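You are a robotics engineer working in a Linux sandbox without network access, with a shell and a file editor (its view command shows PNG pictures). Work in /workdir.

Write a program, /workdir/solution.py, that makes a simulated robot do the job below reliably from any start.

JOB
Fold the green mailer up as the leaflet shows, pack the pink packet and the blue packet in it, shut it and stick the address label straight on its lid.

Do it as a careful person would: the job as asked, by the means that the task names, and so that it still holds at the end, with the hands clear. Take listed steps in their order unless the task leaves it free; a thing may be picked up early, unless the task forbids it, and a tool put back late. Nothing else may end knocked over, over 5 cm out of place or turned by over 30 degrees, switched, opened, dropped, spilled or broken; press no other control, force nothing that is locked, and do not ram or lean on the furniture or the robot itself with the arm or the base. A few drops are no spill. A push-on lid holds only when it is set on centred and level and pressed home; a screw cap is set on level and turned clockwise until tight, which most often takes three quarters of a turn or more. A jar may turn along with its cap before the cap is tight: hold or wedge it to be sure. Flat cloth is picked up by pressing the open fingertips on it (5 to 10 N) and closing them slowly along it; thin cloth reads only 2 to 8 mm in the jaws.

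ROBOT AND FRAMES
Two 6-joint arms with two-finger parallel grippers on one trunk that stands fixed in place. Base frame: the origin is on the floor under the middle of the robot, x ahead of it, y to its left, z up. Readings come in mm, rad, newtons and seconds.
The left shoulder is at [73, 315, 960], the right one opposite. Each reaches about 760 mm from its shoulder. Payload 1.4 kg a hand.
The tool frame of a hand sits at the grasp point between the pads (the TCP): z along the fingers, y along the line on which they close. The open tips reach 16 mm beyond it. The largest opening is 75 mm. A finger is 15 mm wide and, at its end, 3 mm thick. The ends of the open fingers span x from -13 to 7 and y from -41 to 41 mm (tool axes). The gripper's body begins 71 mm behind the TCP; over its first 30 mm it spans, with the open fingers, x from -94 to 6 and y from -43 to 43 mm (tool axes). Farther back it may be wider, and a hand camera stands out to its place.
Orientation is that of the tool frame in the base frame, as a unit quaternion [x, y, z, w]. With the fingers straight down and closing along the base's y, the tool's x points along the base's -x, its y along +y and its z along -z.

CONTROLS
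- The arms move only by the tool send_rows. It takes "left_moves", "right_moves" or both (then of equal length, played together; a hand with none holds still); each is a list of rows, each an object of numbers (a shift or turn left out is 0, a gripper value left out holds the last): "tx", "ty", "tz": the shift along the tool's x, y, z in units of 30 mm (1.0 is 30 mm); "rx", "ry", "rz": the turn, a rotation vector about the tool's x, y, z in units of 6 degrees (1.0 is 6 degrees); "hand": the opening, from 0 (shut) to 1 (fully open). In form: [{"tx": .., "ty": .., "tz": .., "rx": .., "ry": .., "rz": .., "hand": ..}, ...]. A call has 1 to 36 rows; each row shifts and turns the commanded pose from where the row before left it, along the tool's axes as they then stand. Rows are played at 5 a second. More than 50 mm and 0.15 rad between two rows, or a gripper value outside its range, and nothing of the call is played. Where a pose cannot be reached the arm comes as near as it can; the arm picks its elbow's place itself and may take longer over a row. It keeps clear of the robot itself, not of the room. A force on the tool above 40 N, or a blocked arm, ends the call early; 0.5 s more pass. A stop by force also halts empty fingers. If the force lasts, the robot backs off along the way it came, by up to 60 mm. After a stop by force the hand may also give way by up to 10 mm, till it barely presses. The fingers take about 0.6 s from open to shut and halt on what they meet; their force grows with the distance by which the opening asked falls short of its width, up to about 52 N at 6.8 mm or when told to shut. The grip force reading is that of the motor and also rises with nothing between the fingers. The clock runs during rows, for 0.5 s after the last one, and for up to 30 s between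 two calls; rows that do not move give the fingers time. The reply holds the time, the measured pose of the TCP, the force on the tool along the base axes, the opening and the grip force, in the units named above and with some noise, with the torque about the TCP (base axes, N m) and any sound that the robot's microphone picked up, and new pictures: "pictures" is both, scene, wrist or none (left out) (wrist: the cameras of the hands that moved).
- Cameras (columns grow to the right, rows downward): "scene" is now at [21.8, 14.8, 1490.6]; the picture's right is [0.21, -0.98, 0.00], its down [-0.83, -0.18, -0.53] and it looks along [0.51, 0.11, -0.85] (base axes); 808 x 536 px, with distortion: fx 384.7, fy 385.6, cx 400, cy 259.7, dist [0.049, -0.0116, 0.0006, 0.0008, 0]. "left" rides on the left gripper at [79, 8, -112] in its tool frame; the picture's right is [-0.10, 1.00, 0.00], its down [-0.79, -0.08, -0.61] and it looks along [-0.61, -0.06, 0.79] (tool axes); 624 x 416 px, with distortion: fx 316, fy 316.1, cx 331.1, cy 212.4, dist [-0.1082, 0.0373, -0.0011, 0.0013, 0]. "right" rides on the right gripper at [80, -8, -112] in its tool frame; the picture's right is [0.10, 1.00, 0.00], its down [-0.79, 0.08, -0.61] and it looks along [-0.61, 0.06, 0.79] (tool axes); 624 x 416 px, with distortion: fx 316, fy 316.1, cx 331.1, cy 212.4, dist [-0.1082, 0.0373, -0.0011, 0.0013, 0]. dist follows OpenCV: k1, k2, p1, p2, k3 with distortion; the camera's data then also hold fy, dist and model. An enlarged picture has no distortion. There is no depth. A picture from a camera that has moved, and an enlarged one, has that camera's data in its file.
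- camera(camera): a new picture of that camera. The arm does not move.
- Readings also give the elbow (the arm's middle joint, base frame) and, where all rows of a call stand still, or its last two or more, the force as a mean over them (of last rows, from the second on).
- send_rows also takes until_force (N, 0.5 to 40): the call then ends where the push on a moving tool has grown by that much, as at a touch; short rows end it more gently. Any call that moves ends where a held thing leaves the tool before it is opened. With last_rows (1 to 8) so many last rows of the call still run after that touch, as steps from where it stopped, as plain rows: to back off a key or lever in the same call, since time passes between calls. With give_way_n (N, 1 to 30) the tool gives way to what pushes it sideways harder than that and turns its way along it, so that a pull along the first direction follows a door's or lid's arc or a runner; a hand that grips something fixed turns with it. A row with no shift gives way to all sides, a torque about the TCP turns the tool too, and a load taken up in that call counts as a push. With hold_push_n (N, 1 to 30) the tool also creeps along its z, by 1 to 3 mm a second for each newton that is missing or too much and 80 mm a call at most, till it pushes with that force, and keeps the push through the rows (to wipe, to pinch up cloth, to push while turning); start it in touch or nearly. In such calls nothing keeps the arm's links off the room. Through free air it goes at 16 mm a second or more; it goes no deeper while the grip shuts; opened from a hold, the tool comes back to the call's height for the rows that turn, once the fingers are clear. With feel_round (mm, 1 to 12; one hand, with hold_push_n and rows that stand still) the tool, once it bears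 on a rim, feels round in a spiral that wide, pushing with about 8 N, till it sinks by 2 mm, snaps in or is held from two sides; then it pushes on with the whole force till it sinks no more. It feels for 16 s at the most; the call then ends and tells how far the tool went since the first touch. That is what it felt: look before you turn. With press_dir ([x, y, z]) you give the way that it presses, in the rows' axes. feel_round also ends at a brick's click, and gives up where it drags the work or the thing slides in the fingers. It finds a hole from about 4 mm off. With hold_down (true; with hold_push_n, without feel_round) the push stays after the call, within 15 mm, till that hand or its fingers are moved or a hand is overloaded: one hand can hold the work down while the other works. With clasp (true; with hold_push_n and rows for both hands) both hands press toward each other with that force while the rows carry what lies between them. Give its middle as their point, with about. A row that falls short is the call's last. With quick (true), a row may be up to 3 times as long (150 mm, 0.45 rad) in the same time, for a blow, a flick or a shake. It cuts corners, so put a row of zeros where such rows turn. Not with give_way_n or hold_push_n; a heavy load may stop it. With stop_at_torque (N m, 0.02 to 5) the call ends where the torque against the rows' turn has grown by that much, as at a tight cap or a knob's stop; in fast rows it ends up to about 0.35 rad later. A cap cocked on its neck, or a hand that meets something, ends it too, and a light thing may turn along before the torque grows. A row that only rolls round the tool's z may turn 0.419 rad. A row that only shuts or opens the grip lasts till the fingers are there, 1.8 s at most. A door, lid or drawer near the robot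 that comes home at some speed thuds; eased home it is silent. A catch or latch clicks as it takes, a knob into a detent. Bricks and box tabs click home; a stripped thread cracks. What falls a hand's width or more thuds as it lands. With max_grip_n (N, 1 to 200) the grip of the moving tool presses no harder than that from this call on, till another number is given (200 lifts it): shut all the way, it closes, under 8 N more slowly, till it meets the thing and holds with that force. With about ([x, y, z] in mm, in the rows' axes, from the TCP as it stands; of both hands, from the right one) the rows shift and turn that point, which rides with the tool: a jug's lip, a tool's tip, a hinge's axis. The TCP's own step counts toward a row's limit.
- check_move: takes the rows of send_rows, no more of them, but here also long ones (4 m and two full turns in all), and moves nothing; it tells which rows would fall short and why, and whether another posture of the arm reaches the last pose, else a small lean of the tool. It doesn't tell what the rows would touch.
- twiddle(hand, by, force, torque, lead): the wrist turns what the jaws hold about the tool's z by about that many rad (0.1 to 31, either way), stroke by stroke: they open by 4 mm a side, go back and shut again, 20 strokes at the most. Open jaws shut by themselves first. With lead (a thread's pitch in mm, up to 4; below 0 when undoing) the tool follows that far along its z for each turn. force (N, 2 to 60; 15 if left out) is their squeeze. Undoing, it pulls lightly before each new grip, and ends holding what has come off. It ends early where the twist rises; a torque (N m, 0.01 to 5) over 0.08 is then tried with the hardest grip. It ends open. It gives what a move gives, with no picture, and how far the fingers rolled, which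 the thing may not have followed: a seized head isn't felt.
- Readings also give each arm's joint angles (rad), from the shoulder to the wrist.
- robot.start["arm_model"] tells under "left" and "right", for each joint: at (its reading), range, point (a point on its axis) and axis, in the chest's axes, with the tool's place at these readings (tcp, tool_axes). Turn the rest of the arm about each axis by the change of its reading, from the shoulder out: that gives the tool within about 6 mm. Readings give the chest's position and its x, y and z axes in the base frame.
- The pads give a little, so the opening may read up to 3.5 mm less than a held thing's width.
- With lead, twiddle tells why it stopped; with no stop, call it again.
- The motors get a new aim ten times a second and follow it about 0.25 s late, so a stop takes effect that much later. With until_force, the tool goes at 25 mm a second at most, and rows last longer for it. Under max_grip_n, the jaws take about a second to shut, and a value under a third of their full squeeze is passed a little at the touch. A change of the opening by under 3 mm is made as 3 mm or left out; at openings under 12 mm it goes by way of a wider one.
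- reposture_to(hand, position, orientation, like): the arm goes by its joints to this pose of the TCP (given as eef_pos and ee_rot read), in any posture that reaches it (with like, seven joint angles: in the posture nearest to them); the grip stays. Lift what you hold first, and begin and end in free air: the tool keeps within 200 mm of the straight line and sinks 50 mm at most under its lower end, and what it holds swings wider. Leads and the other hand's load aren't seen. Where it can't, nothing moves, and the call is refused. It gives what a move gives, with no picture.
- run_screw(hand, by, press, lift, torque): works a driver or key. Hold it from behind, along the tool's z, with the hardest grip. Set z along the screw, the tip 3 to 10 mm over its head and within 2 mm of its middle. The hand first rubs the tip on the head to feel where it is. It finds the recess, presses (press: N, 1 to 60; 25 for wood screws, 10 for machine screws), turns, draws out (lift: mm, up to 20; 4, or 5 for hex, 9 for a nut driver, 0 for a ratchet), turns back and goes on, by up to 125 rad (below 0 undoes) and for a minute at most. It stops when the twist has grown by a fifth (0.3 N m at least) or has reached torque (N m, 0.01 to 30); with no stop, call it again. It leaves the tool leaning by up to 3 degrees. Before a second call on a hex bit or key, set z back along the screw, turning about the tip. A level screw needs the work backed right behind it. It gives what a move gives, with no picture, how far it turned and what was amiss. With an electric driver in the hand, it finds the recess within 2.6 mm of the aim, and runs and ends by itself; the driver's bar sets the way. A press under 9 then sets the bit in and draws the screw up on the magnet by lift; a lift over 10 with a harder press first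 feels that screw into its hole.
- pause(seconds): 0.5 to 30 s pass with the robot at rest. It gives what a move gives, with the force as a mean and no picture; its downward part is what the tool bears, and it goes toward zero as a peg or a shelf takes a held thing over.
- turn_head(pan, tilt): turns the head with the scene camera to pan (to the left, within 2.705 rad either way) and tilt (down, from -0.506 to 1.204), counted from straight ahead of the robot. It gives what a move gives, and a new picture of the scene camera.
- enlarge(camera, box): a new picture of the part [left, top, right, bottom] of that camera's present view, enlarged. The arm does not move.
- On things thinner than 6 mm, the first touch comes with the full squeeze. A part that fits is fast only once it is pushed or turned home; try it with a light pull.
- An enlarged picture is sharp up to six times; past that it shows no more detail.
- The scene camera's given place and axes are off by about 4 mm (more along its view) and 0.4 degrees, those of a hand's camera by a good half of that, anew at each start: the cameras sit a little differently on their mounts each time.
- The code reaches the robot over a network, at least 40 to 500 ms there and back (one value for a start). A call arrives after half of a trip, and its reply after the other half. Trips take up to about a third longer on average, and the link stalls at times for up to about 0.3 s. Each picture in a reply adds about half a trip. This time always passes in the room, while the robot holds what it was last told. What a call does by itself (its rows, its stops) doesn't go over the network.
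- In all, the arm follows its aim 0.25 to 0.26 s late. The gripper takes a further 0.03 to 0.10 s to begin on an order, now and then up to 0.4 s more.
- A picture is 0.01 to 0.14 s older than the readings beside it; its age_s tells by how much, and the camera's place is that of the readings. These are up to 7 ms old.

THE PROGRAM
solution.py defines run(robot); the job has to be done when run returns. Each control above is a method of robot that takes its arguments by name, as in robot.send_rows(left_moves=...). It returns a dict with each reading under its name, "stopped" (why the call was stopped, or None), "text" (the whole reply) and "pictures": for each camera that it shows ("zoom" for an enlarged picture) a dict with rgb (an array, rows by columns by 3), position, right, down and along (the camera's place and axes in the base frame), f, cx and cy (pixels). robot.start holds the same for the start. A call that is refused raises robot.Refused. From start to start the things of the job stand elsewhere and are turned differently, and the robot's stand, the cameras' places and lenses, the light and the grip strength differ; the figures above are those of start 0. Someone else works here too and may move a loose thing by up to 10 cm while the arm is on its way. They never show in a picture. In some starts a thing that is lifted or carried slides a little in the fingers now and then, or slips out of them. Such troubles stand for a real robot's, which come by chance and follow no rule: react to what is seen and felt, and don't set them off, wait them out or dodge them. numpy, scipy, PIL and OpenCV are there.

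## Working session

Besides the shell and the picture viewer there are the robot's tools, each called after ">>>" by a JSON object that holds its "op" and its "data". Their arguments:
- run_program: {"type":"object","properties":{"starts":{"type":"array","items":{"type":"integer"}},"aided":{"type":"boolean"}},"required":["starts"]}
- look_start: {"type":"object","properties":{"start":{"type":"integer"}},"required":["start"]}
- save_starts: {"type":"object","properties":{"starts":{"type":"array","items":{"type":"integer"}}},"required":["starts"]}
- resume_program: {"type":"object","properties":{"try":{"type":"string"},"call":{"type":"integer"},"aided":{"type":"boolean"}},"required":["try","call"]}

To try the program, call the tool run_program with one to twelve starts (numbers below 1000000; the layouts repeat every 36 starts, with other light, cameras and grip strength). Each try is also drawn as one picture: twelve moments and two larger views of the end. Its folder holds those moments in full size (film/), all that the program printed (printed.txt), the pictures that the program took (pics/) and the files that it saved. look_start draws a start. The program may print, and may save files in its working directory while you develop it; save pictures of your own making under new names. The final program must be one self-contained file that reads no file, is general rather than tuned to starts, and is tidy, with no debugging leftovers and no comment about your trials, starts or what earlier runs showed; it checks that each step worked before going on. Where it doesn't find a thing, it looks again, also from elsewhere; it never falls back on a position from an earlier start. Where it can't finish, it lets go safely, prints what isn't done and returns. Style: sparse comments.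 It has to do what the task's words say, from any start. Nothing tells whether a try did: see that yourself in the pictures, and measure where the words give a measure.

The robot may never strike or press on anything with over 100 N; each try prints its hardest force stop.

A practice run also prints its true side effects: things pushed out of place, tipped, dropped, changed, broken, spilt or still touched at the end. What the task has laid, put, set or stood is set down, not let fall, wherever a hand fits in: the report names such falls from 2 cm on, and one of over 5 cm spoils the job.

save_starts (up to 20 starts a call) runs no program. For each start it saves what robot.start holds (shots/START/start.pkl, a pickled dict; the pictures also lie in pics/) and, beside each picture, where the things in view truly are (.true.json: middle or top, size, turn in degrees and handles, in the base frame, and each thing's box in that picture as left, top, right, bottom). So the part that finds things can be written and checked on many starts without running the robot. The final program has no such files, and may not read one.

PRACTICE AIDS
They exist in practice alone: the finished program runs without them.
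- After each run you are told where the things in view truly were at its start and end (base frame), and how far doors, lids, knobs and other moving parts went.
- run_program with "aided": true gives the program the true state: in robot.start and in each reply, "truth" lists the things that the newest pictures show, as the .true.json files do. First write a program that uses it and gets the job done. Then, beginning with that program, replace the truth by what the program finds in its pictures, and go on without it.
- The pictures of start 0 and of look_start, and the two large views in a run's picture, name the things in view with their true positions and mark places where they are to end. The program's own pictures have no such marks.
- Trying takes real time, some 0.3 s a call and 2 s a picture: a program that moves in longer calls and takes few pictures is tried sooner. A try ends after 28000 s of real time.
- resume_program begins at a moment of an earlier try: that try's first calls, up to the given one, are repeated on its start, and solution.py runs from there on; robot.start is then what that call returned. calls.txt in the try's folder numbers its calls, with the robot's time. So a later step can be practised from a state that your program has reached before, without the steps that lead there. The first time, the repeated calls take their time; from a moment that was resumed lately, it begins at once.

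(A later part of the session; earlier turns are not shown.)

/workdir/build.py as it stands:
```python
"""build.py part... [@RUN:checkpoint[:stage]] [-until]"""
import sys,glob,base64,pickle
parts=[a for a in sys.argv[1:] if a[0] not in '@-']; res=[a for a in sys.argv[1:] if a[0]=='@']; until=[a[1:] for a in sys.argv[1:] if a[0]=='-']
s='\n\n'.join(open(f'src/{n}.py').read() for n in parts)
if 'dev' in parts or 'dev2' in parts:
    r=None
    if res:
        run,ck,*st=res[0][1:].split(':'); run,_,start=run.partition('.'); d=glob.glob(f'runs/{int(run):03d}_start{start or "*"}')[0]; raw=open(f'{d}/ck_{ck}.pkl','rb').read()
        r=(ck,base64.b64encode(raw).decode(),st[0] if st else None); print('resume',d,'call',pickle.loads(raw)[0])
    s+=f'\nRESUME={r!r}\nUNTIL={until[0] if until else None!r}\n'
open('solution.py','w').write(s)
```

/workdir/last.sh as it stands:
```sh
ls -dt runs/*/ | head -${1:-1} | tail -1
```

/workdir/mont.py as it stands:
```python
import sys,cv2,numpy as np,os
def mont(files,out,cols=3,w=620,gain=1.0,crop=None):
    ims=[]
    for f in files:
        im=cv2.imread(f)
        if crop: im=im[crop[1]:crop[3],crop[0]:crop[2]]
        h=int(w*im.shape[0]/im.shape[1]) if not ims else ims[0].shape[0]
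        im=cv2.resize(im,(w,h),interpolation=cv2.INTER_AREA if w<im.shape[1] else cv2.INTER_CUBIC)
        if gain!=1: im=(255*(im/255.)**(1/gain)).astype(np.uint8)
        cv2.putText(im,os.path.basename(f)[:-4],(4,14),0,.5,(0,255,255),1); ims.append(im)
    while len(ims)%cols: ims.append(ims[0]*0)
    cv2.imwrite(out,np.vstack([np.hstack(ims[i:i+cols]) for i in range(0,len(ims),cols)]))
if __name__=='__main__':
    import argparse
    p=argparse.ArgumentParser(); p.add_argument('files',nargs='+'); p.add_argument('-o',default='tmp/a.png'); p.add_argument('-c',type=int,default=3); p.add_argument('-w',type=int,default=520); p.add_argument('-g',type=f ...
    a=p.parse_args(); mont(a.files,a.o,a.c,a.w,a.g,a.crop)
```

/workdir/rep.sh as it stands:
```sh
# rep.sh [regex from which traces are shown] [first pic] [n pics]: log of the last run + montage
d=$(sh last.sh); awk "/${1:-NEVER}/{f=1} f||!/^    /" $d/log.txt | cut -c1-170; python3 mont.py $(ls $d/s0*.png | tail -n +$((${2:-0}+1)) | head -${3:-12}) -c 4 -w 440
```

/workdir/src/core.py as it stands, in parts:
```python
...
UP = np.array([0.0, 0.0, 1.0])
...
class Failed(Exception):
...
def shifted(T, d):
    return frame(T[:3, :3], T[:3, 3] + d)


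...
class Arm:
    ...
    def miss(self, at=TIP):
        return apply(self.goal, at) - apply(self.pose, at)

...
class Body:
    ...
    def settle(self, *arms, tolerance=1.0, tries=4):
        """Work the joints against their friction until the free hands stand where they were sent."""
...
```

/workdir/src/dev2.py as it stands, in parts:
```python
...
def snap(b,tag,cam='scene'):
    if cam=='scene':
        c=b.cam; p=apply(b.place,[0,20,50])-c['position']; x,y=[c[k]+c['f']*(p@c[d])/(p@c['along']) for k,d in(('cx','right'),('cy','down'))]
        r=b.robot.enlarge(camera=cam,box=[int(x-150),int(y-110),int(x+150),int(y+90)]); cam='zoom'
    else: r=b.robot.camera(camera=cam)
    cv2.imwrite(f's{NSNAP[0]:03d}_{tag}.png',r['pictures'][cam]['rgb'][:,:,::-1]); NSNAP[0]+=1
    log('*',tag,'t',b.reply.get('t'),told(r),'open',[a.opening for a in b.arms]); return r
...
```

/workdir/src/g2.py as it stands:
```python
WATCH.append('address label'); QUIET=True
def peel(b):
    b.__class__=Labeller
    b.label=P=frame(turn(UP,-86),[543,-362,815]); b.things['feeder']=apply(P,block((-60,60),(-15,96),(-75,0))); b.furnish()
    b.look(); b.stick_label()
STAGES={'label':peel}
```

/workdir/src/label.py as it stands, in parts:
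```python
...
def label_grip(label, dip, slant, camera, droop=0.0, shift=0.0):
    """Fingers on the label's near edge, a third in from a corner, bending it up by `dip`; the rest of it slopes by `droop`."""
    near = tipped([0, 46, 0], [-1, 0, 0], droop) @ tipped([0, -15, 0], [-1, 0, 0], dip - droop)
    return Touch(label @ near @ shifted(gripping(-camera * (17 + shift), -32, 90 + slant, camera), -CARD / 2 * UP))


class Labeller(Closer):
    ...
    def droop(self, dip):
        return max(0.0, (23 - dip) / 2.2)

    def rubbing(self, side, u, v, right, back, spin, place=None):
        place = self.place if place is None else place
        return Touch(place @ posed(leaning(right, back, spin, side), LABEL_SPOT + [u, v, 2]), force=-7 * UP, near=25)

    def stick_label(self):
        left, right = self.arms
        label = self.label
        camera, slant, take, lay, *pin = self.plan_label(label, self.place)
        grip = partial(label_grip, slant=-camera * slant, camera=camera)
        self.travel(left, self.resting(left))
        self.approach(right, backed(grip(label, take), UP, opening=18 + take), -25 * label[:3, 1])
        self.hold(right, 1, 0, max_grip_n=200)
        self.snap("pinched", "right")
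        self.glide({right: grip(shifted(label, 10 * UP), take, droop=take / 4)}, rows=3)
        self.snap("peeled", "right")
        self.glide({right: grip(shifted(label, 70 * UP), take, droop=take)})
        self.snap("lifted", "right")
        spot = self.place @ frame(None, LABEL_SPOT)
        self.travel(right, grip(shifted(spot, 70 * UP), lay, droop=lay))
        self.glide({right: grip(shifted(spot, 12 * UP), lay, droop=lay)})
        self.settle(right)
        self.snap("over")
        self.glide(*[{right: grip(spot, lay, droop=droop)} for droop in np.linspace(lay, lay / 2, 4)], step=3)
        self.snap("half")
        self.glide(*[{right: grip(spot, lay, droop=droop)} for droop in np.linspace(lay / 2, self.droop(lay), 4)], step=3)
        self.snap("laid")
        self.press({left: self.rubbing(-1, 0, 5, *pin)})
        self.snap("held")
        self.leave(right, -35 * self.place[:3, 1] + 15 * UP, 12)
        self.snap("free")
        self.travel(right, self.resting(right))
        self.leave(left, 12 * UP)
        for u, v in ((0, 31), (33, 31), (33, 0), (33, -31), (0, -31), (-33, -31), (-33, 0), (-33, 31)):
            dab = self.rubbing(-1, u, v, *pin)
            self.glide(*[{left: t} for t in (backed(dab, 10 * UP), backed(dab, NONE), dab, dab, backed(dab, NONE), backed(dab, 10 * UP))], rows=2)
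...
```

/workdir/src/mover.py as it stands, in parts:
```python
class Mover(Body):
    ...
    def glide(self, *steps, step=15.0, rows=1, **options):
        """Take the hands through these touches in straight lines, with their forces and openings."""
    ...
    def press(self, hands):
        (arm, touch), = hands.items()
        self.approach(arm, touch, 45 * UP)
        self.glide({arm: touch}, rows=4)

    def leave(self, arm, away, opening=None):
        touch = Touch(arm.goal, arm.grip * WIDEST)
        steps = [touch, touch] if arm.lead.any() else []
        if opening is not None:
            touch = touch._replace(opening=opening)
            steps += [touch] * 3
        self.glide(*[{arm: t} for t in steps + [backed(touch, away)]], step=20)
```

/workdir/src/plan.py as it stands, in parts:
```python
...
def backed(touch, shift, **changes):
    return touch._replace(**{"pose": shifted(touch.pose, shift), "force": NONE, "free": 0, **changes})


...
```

>>> {"op": "resume_program", "data": {"try": "runs/061_start25", "call": 515, "aided": true}}

```text
start 25: the program ran to its end; ended at 935 s after 42 calls; force stops 0; side effects: none; picture: runs/070_start25/film.png
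truly, at the start (base frame, mm): green mailer middle [390.0, -9.0, 742.0], turned -90.0 degrees; pink packet middle [367.0, 291.0, 749.0], turned -114.0 degrees; green mailer inside top [394.0, -9.0, 743.0], turned -90.0 degrees; blue packet middle [596.0, 221.0, 749.0], turned 99.0 degrees; address label middle [543.0, -362.0, 815.0], turned -86.0 degrees; green mailer right front ear middle [301.0, -120.0, 742.0], turned to -0.0 degrees (shut 90.0, open 0.0); green mailer right outer wall middle [390.0, -129.0, 742.0], turned to 0.0 degrees (shut 90.0, open 0.0); green mailer right wall top middle [390.0, -163.0, 742.0], turned to -0.0 degrees (shut 90.0, open 0.0); green mailer right inner wall middle [390.0, -198.0, 742.0], turned to -0.0 degrees (shut 90.0, open 0.0); green mailer front wall middle [300.0, -9.0, 742.0], turned to -0.0 degrees (shut 90.0, open 0.0); green mailer left front ear middle [301.0, 102.0, 742.0], turned to 0.0 degrees (shut 90.0, open 0.0); green mailer right back ear middle [479.0, -120.0, 742.0], turned to -0.0 degrees (shut 90.0, open 0.0); green mailer left wall top middle [390.0, 146.0, 742.0], turned to -0.0 degrees (shut 90.0, open 0.0); green mailer left outer wall middle [390.0, 111.0, 742.0], turned to 0.0 degrees (shut 90.0, open 0.0); green mailer left inner wall middle [390.0, 181.0, 742.0], turned to -0.0 degrees (shut 90.0, open 0.0); green mailer back wall middle [481.0, -8.0, 742.0], turned to -0.1 degrees (shut 90.0, open 0.0)
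truly, at the end (base frame, mm): green mailer middle [388.0, 20.0, 741.0], turned -68.0 degrees; pink packet middle [367.0, 291.0, 749.0], turned -114.0 degrees; blue packet middle [595.0, 222.0, 749.0], turned 98.0 degrees; address label middle [417.0, -20.0, 809.0], turned -91.0 degrees; green mailer left wall top middle [355.0, 99.0, 805.0], turned to 89.5 degrees (shut 90.0, open 0.0); label feeder middle [481.0, -193.0, 777.0], turned -121.0 degrees; green mailer left back ear middle [385.0, 111.0, 771.0], turned to 89.5 degrees (shut 90.0, open 0.0); green mailer left outer wall middle [354.0, 102.0, 773.0], turned to 89.6 degrees (shut 90.0, open 0.0); green mailer left inner wall middle [357.0, 95.0, 774.0], turned to 89.8 degrees (shut 90.0, open 0.0); green mailer left lid wing middle [361.0, 87.0, 779.0], turned to 103.1 degrees (shut 90.0, open 0.0); green mailer left front ear middle [325.0, 86.0, 772.0], turned to 89.5 degrees (shut 90.0, open 0.0); green mailer right wall top middle [420.0, -59.0, 804.0], turned to 92.7 degrees (shut 90.0, open 0.0); green mailer right outer wall middle [421.0, -62.0, 773.0], turned to 89.6 degrees (shut 90.0, open 0.0); green mailer right inner wall middle [419.0, -55.0, 773.0], turned to 86.6 degrees (shut 90.0, open 0.0); green mailer lid middle [388.0, 20.0, 802.0], turned to 91.2 degrees (shut 90.0, open 0.0); green mailer back wall middle [442.0, 42.0, 773.0], turned to 91.1 degrees (shut 90.0, open 0.0)
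truly, parts that move: green mailer right front ear turns from 90 (shut) to 0 (open) degrees: -0 at the start, -0 to -0 on the way, -0 at the end; green mailer right outer wall turns from 90 (shut) to 0 (open) degrees: 0 at the start, 0 to 89.6 on the way, 89.6 at the end; green mailer right wall top turns from 90 (shut) to 0 (open) degrees: -0 at the start, -0 to 92.7 on the way, 92.7 at the end; green mailer right inner wall turns from 90 (shut) to 0 (open) degrees: -0 at the start, -0 to 86.6 on the way, 86.6 at the end; green mailer front wall turns from 90 (shut) to 0 (open) degrees: -0 at the start, -0 to 89.4 on the way, 89.3 at the end; green mailer left front ear turns from 90 (shut) to 0 (open) degrees: 0 at the start, 0 to 89.5 on the way, 89.5 at the end; green mailer right back ear turns from 90 (shut) to 0 (open) degrees: -0 at the start, -0 to -0 on the way, -0 at the end; green mailer left wall top turns from 90 (shut) to 0 (open) degrees: -0 at the start, -0 to 89.5 on the way, 89.5 at the end
```

```bash
cd /workdir && sh rep.sh NEVER 2 8
```

```text
* look t 843.7 green [384, 23, 741] -68 tilt 0 addre [543, -362, 815] -86 tilt 0 z [814.0, 816.0] Lw=103 open [0.0, 56.0]
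plan stick the label on [-1.   4.9 18.1 36.1 36.7  9.5 70.1] {}
* pinched t 870.5 green [384, 23, 741] -68 tilt 0 addre [543, -362, 820] -86 tilt 0 z [814.0, 826.0] Lw=103 open [0.0, 0.3]
* peeled t 872.0 green [384, 23, 741] -68 tilt 0 addre [542, -362, 820] -86 tilt 0 z [814.0, 827.0] Lw=103 open [0.0, 0.3]
* lifted t 873.8 green [384, 23, 741] -68 tilt 0 addre [522, -361, 829] -88 tilt 4 z [818.0, 840.0] Lw=103 open [0.0, 0.3]
* over t 882.3 green [384, 23, 741] -68 tilt 0 addre [415, -8, 856] -100 tilt 42 z [811.0, 900.0] Lw=103 open [0.0, 0.3]
* half t 885.8 green [384, 23, 741] -68 tilt 0 addre [408, -13, 835] -100 tilt 38 z [803.0, 867.0] Lw=103 open [0.0, 0.3]
* laid t 888.6 green [386, 25, 741] -68 tilt 0 addre [409, -12, 830] -101 tilt 35 z [804.0, 855.0] Lw=103 open [0.0, 0.3]
* held t 896.2 green [386, 25, 741] -68 tilt 0 addre [409, -12, 828] -101 tilt 34 z [803.0, 854.0] Lw=103 open [0.0, 0.3]
* free t 898.3 green [386, 25, 741] -68 tilt 0 addre [415, -14, 810] -92 tilt 11 z [802.0, 818.0] Lw=103 open [0.0, 12.3]
* done t 934.5 green [388, 20, 741] -68 tilt 0 addre [417, -20, 809] -91 tilt 8 z [803.0, 814.0] Lw=103 open [0.0, 0.0]
== ck end call 557 t 934.5 real 148
```

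View /workdir/tmp/a.png

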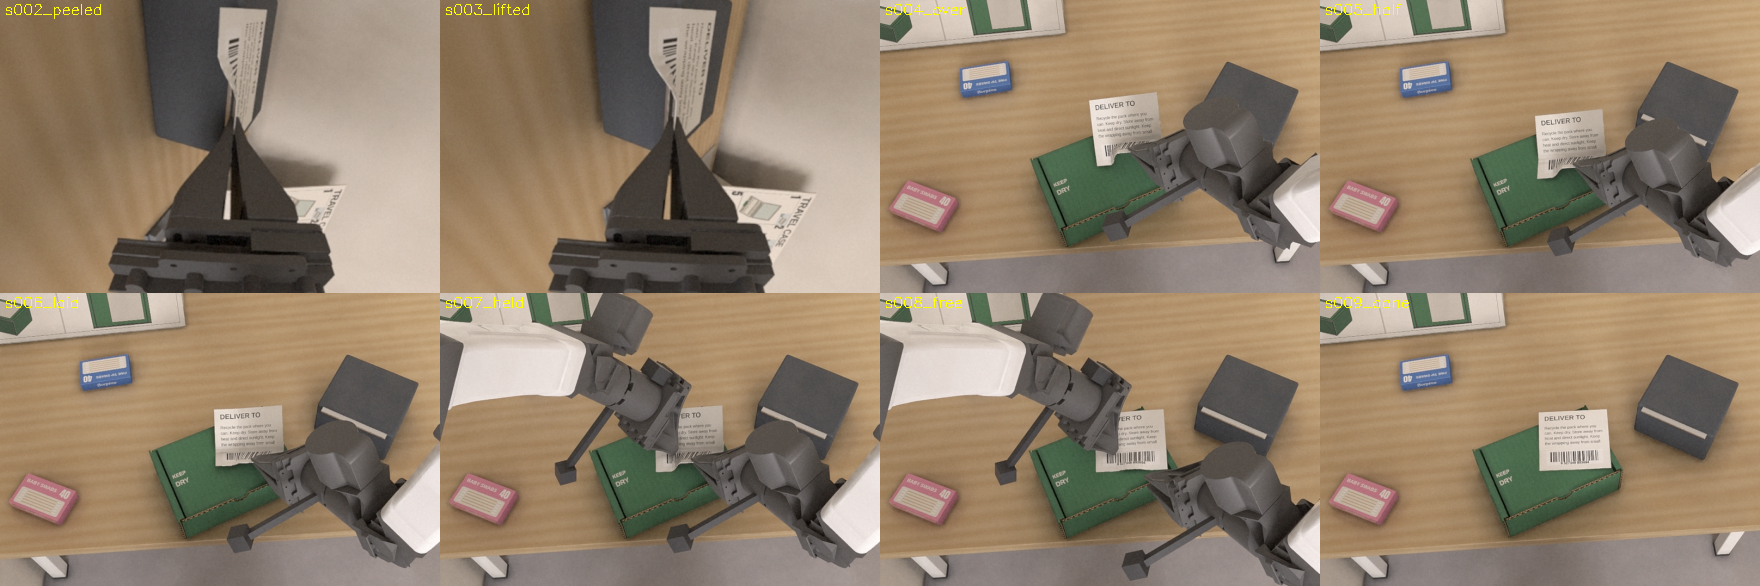

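```bash
cd /workdir && python3 - <<'E'
s=open('src/label.py').read()
s=s.replace("(17 + shift)","(33 + shift)").replace("near edge, a third in from a corner,","near corner,")
s=s.replace("backed(grip(label, take), UP, opening=18 + take)","backed(grip(label, take), 4 * UP, opening=22 + take)")
s=s.replace('''        self.glide({right: grip(shifted(label, 10 * UP), take, droop=take / 4)}, rows=3)
        self.snap("peeled", "right")
''','''        self.glide({right: grip(shifted(label, 24 * UP), take)}, rows=5)
        self.snap("peeled", "right")
        if right.miss()[2] > 7:
            raise Failed("the label does not come off the feeder")
''')
s=s.replace('''        self.glide({right: grip(shifted(spot, 12 * UP), lay, droop=lay)})
''','''        self.press({left: self.rubbing(-1, -75, 5, *pin)})
        self.glide({right: grip(shifted(spot, 25 * UP), lay, droop=lay)})
''').replace("np.linspace(lay / 2, self.droop(lay), 4)","np.linspace(lay / 2, 1, 4)").replace('''        self.snap("laid")
''','''        self.settle(right)
        self.snap("laid")
        self.leave(left, 15 * UP)
''')
open('src/label.py','w').write(s)
s=open('src/g2.py').read()
s=s.replace("b.look(); b.stick_label()","b.look(); p=Labeller.plan_label; Labeller.plan_label=lambda *a:[45 if i==2 else x for i,x in enumerate(p(*a))]; b.stick_label()")
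open('src/g2.py','w').write(s)
E
python3 build.py core blank shape plan mover fold lid label dev2 cal25 g1 g2 @61:end:label && python3 dry.py label
```

```text
resume runs/061_start25 call 515
plan stick the label on [-1.   6.1 16.7 39.  35.5  1.8 77.6] {}
== end 81 s
```

>>> {"op": "resume_program", "data": {"try": "runs/061_start25", "call": 515, "aided": true}}

```text
start 25: the program ran to its end; ended at 873 s after 11 calls; force stops 0; side effects: order label is still touched; picture: runs/071_start25/film.png
truly, at the start (base frame, mm): green mailer middle [390.0, -9.0, 742.0], turned -90.0 degrees; pink packet middle [367.0, 291.0, 749.0], turned -114.0 degrees; green mailer inside top [394.0, -9.0, 743.0], turned -90.0 degrees; blue packet middle [596.0, 221.0, 749.0], turned 99.0 degrees; address label middle [543.0, -362.0, 815.0], turned -86.0 degrees; green mailer right front ear middle [301.0, -120.0, 742.0], turned to -0.0 degrees (shut 90.0, open 0.0); green mailer right outer wall middle [390.0, -129.0, 742.0], turned to 0.0 degrees (shut 90.0, open 0.0); green mailer right wall top middle [390.0, -163.0, 742.0], turned to -0.0 degrees (shut 90.0, open 0.0); green mailer right inner wall middle [390.0, -198.0, 742.0], turned to -0.0 degrees (shut 90.0, open 0.0); green mailer front wall middle [300.0, -9.0, 742.0], turned to -0.0 degrees (shut 90.0, open 0.0); green mailer left front ear middle [301.0, 102.0, 742.0], turned to 0.0 degrees (shut 90.0, open 0.0); green mailer right back ear middle [479.0, -120.0, 742.0], turned to -0.0 degrees (shut 90.0, open 0.0); green mailer left wall top middle [390.0, 146.0, 742.0], turned to -0.0 degrees (shut 90.0, open 0.0); green mailer left outer wall middle [390.0, 111.0, 742.0], turned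 to 0.0 degrees (shut 90.0, open 0.0); green mailer left inner wall middle [390.0, 181.0, 742.0], turned to -0.0 degrees (shut 90.0, open 0.0); green mailer back wall middle [481.0, -8.0, 742.0], turned to -0.1 degrees (shut 90.0, open 0.0)
truly, at the end (base frame, mm): green mailer middle [384.0, 23.0, 741.0], turned -68.0 degrees; pink packet middle [367.0, 291.0, 749.0], turned -114.0 degrees; blue packet middle [595.0, 222.0, 749.0], turned 98.0 degrees; address label middle [543.0, -362.0, 827.0], turned -86.0 degrees; label feeder middle [580.0, -359.0, 777.0], turned -86.0 degrees; teal swab middle [543.0, -539.0, 755.0], turned 1.0 degrees; swab rest middle [544.0, -614.0, 747.0], turned -89.0 degrees; green mailer left wall top middle [352.0, 102.0, 805.0], turned to 89.5 degrees (shut 90.0, open 0.0); green mailer left back ear middle [382.0, 114.0, 771.0], turned to 89.5 degrees (shut 90.0, open 0.0); green mailer left outer wall middle [351.0, 105.0, 773.0], turned to 89.6 degrees (shut 90.0, open 0.0); green mailer left inner wall middle [353.0, 99.0, 774.0], turned to 89.8 degrees (shut 90.0, open 0.0); green mailer left lid wing middle [358.0, 90.0, 779.0], turned to 103.2 degrees (shut 90.0, open 0.0); green mailer left front ear middle [321.0, 90.0, 772.0], turned to 89.5 degrees (shut 90.0, open 0.0); green mailer right wall top middle [415.0, -56.0, 804.0], turned to 92.7 degrees (shut 90.0, open 0.0); green mailer right outer wall middle [417.0, -59.0, 773.0], turned to 89.6 degrees (shut 90.0, open 0.0); green mailer right inner wall middle [414.0, -52.0, 773.0], turned to 86.6 degrees (shut 90.0, open 0.0)
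truly, parts that move: green mailer right front ear turns from 90 (shut) to 0 (open) degrees: -0 at the start, -0 to -0 on the way, -0 at the end; green mailer right outer wall turns from 90 (shut) to 0 (open) degrees: 0 at the start, 0 to 89.6 on the way, 89.6 at the end; green mailer right wall top turns from 90 (shut) to 0 (open) degrees: -0 at the start, -0 to 92.7 on the way, 92.7 at the end; green mailer right inner wall turns from 90 (shut) to 0 (open) degrees: -0 at the start, -0 to 86.6 on the way, 86.6 at the end; green mailer front wall turns from 90 (shut) to 0 (open) degrees: -0 at the start, -0 to 89.4 on the way, 89.4 at the end; green mailer left front ear turns from 90 (shut) to 0 (open) degrees: 0 at the start, 0 to 89.5 on the way, 89.5 at the end; green mailer right back ear turns from 90 (shut) to 0 (open) degrees: -0 at the start, -0 to -0 on the way, -0 at the end; green mailer left wall top turns from 90 (shut) to 0 (open) degrees: -0 at the start, -0 to 89.5 on the way, 89.5 at the end
```

```bash
cd /workdir && sh rep.sh NEVER 2 8
```

```text
* look t 843.7 green [384, 23, 741] -68 tilt 0 addre [543, -362, 815] -86 tilt 0 z [814.0, 816.0] Lw=103 open [0.0, 56.0]
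plan stick the label on [-1.   6.1 16.7 39.  35.5  1.8 77.6] {}
* pinched t 870.3 green [384, 23, 741] -68 tilt 0 addre [543, -362, 826] -86 tilt 0 z [814.0, 838.0] Lw=103 open [0.0, 0.0]
* peeled t 872.1 green [384, 23, 741] -68 tilt 0 addre [543, -362, 827] -86 tilt 0 z [814.0, 839.0] Lw=103 open [0.0, 0.0]
FAILED the label does not come off the feeder
* failed t 872.1 green [384, 23, 741] -68 tilt 0 addre [543, -362, 827] -86 tilt 0 z [814.0, 839.0] Lw=103 open [0.0, 0.0]
== ck end call 526 t 872.1 real 28
```

View /workdir/tmp/a.png

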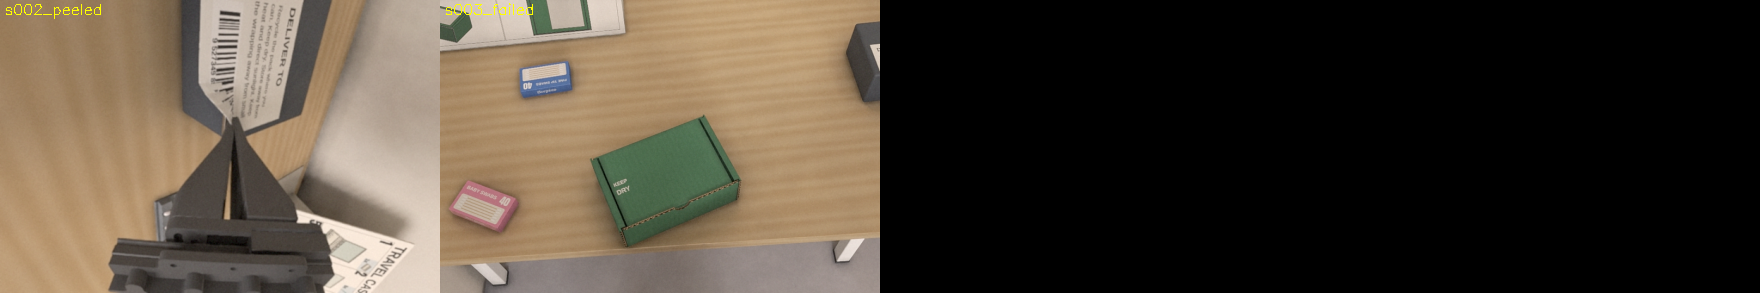

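```bash
cd /workdir && wc -l src/*.py *.py
```

```text
    80 src/blank.py
     5 src/cal25.py
   376 src/core.py
    74 src/dev.py
    79 src/dev2.py
    15 src/e1.py
    44 src/e10.py
    23 src/e11.py
    52 src/e12.py
    20 src/e2.py
    22 src/e3.py
    29 src/e4.py
    57 src/e5.py
    13 src/e6.py
    35 src/e7.py
    18 src/e8.py
    23 src/e9.py
    82 src/ex.py
    14 src/f1.py
   267 src/fold.py
    21 src/g1.py
     6 src/g2.py
    20 src/g3.py
    70 src/label.py
   170 src/lid.py
   129 src/mover.py
    95 src/plan.py
    58 src/shape.py
    39 src/t0.py
    14 src/x1.py
    11 build.py
    72 calib0.py
    24 calib1.py
    24 calib2.py
    18 calib3.py
    45 calib4.py
    16 calib5.py
    45 dry.py
    22 fit25.py
    22 gen_cal.py
    27 kin.py
    16 mont.py
    23 rect.py
    17 scan.py
  1381 solution.py
    16 stiff.py
    13 summ.py
  3742 total
```

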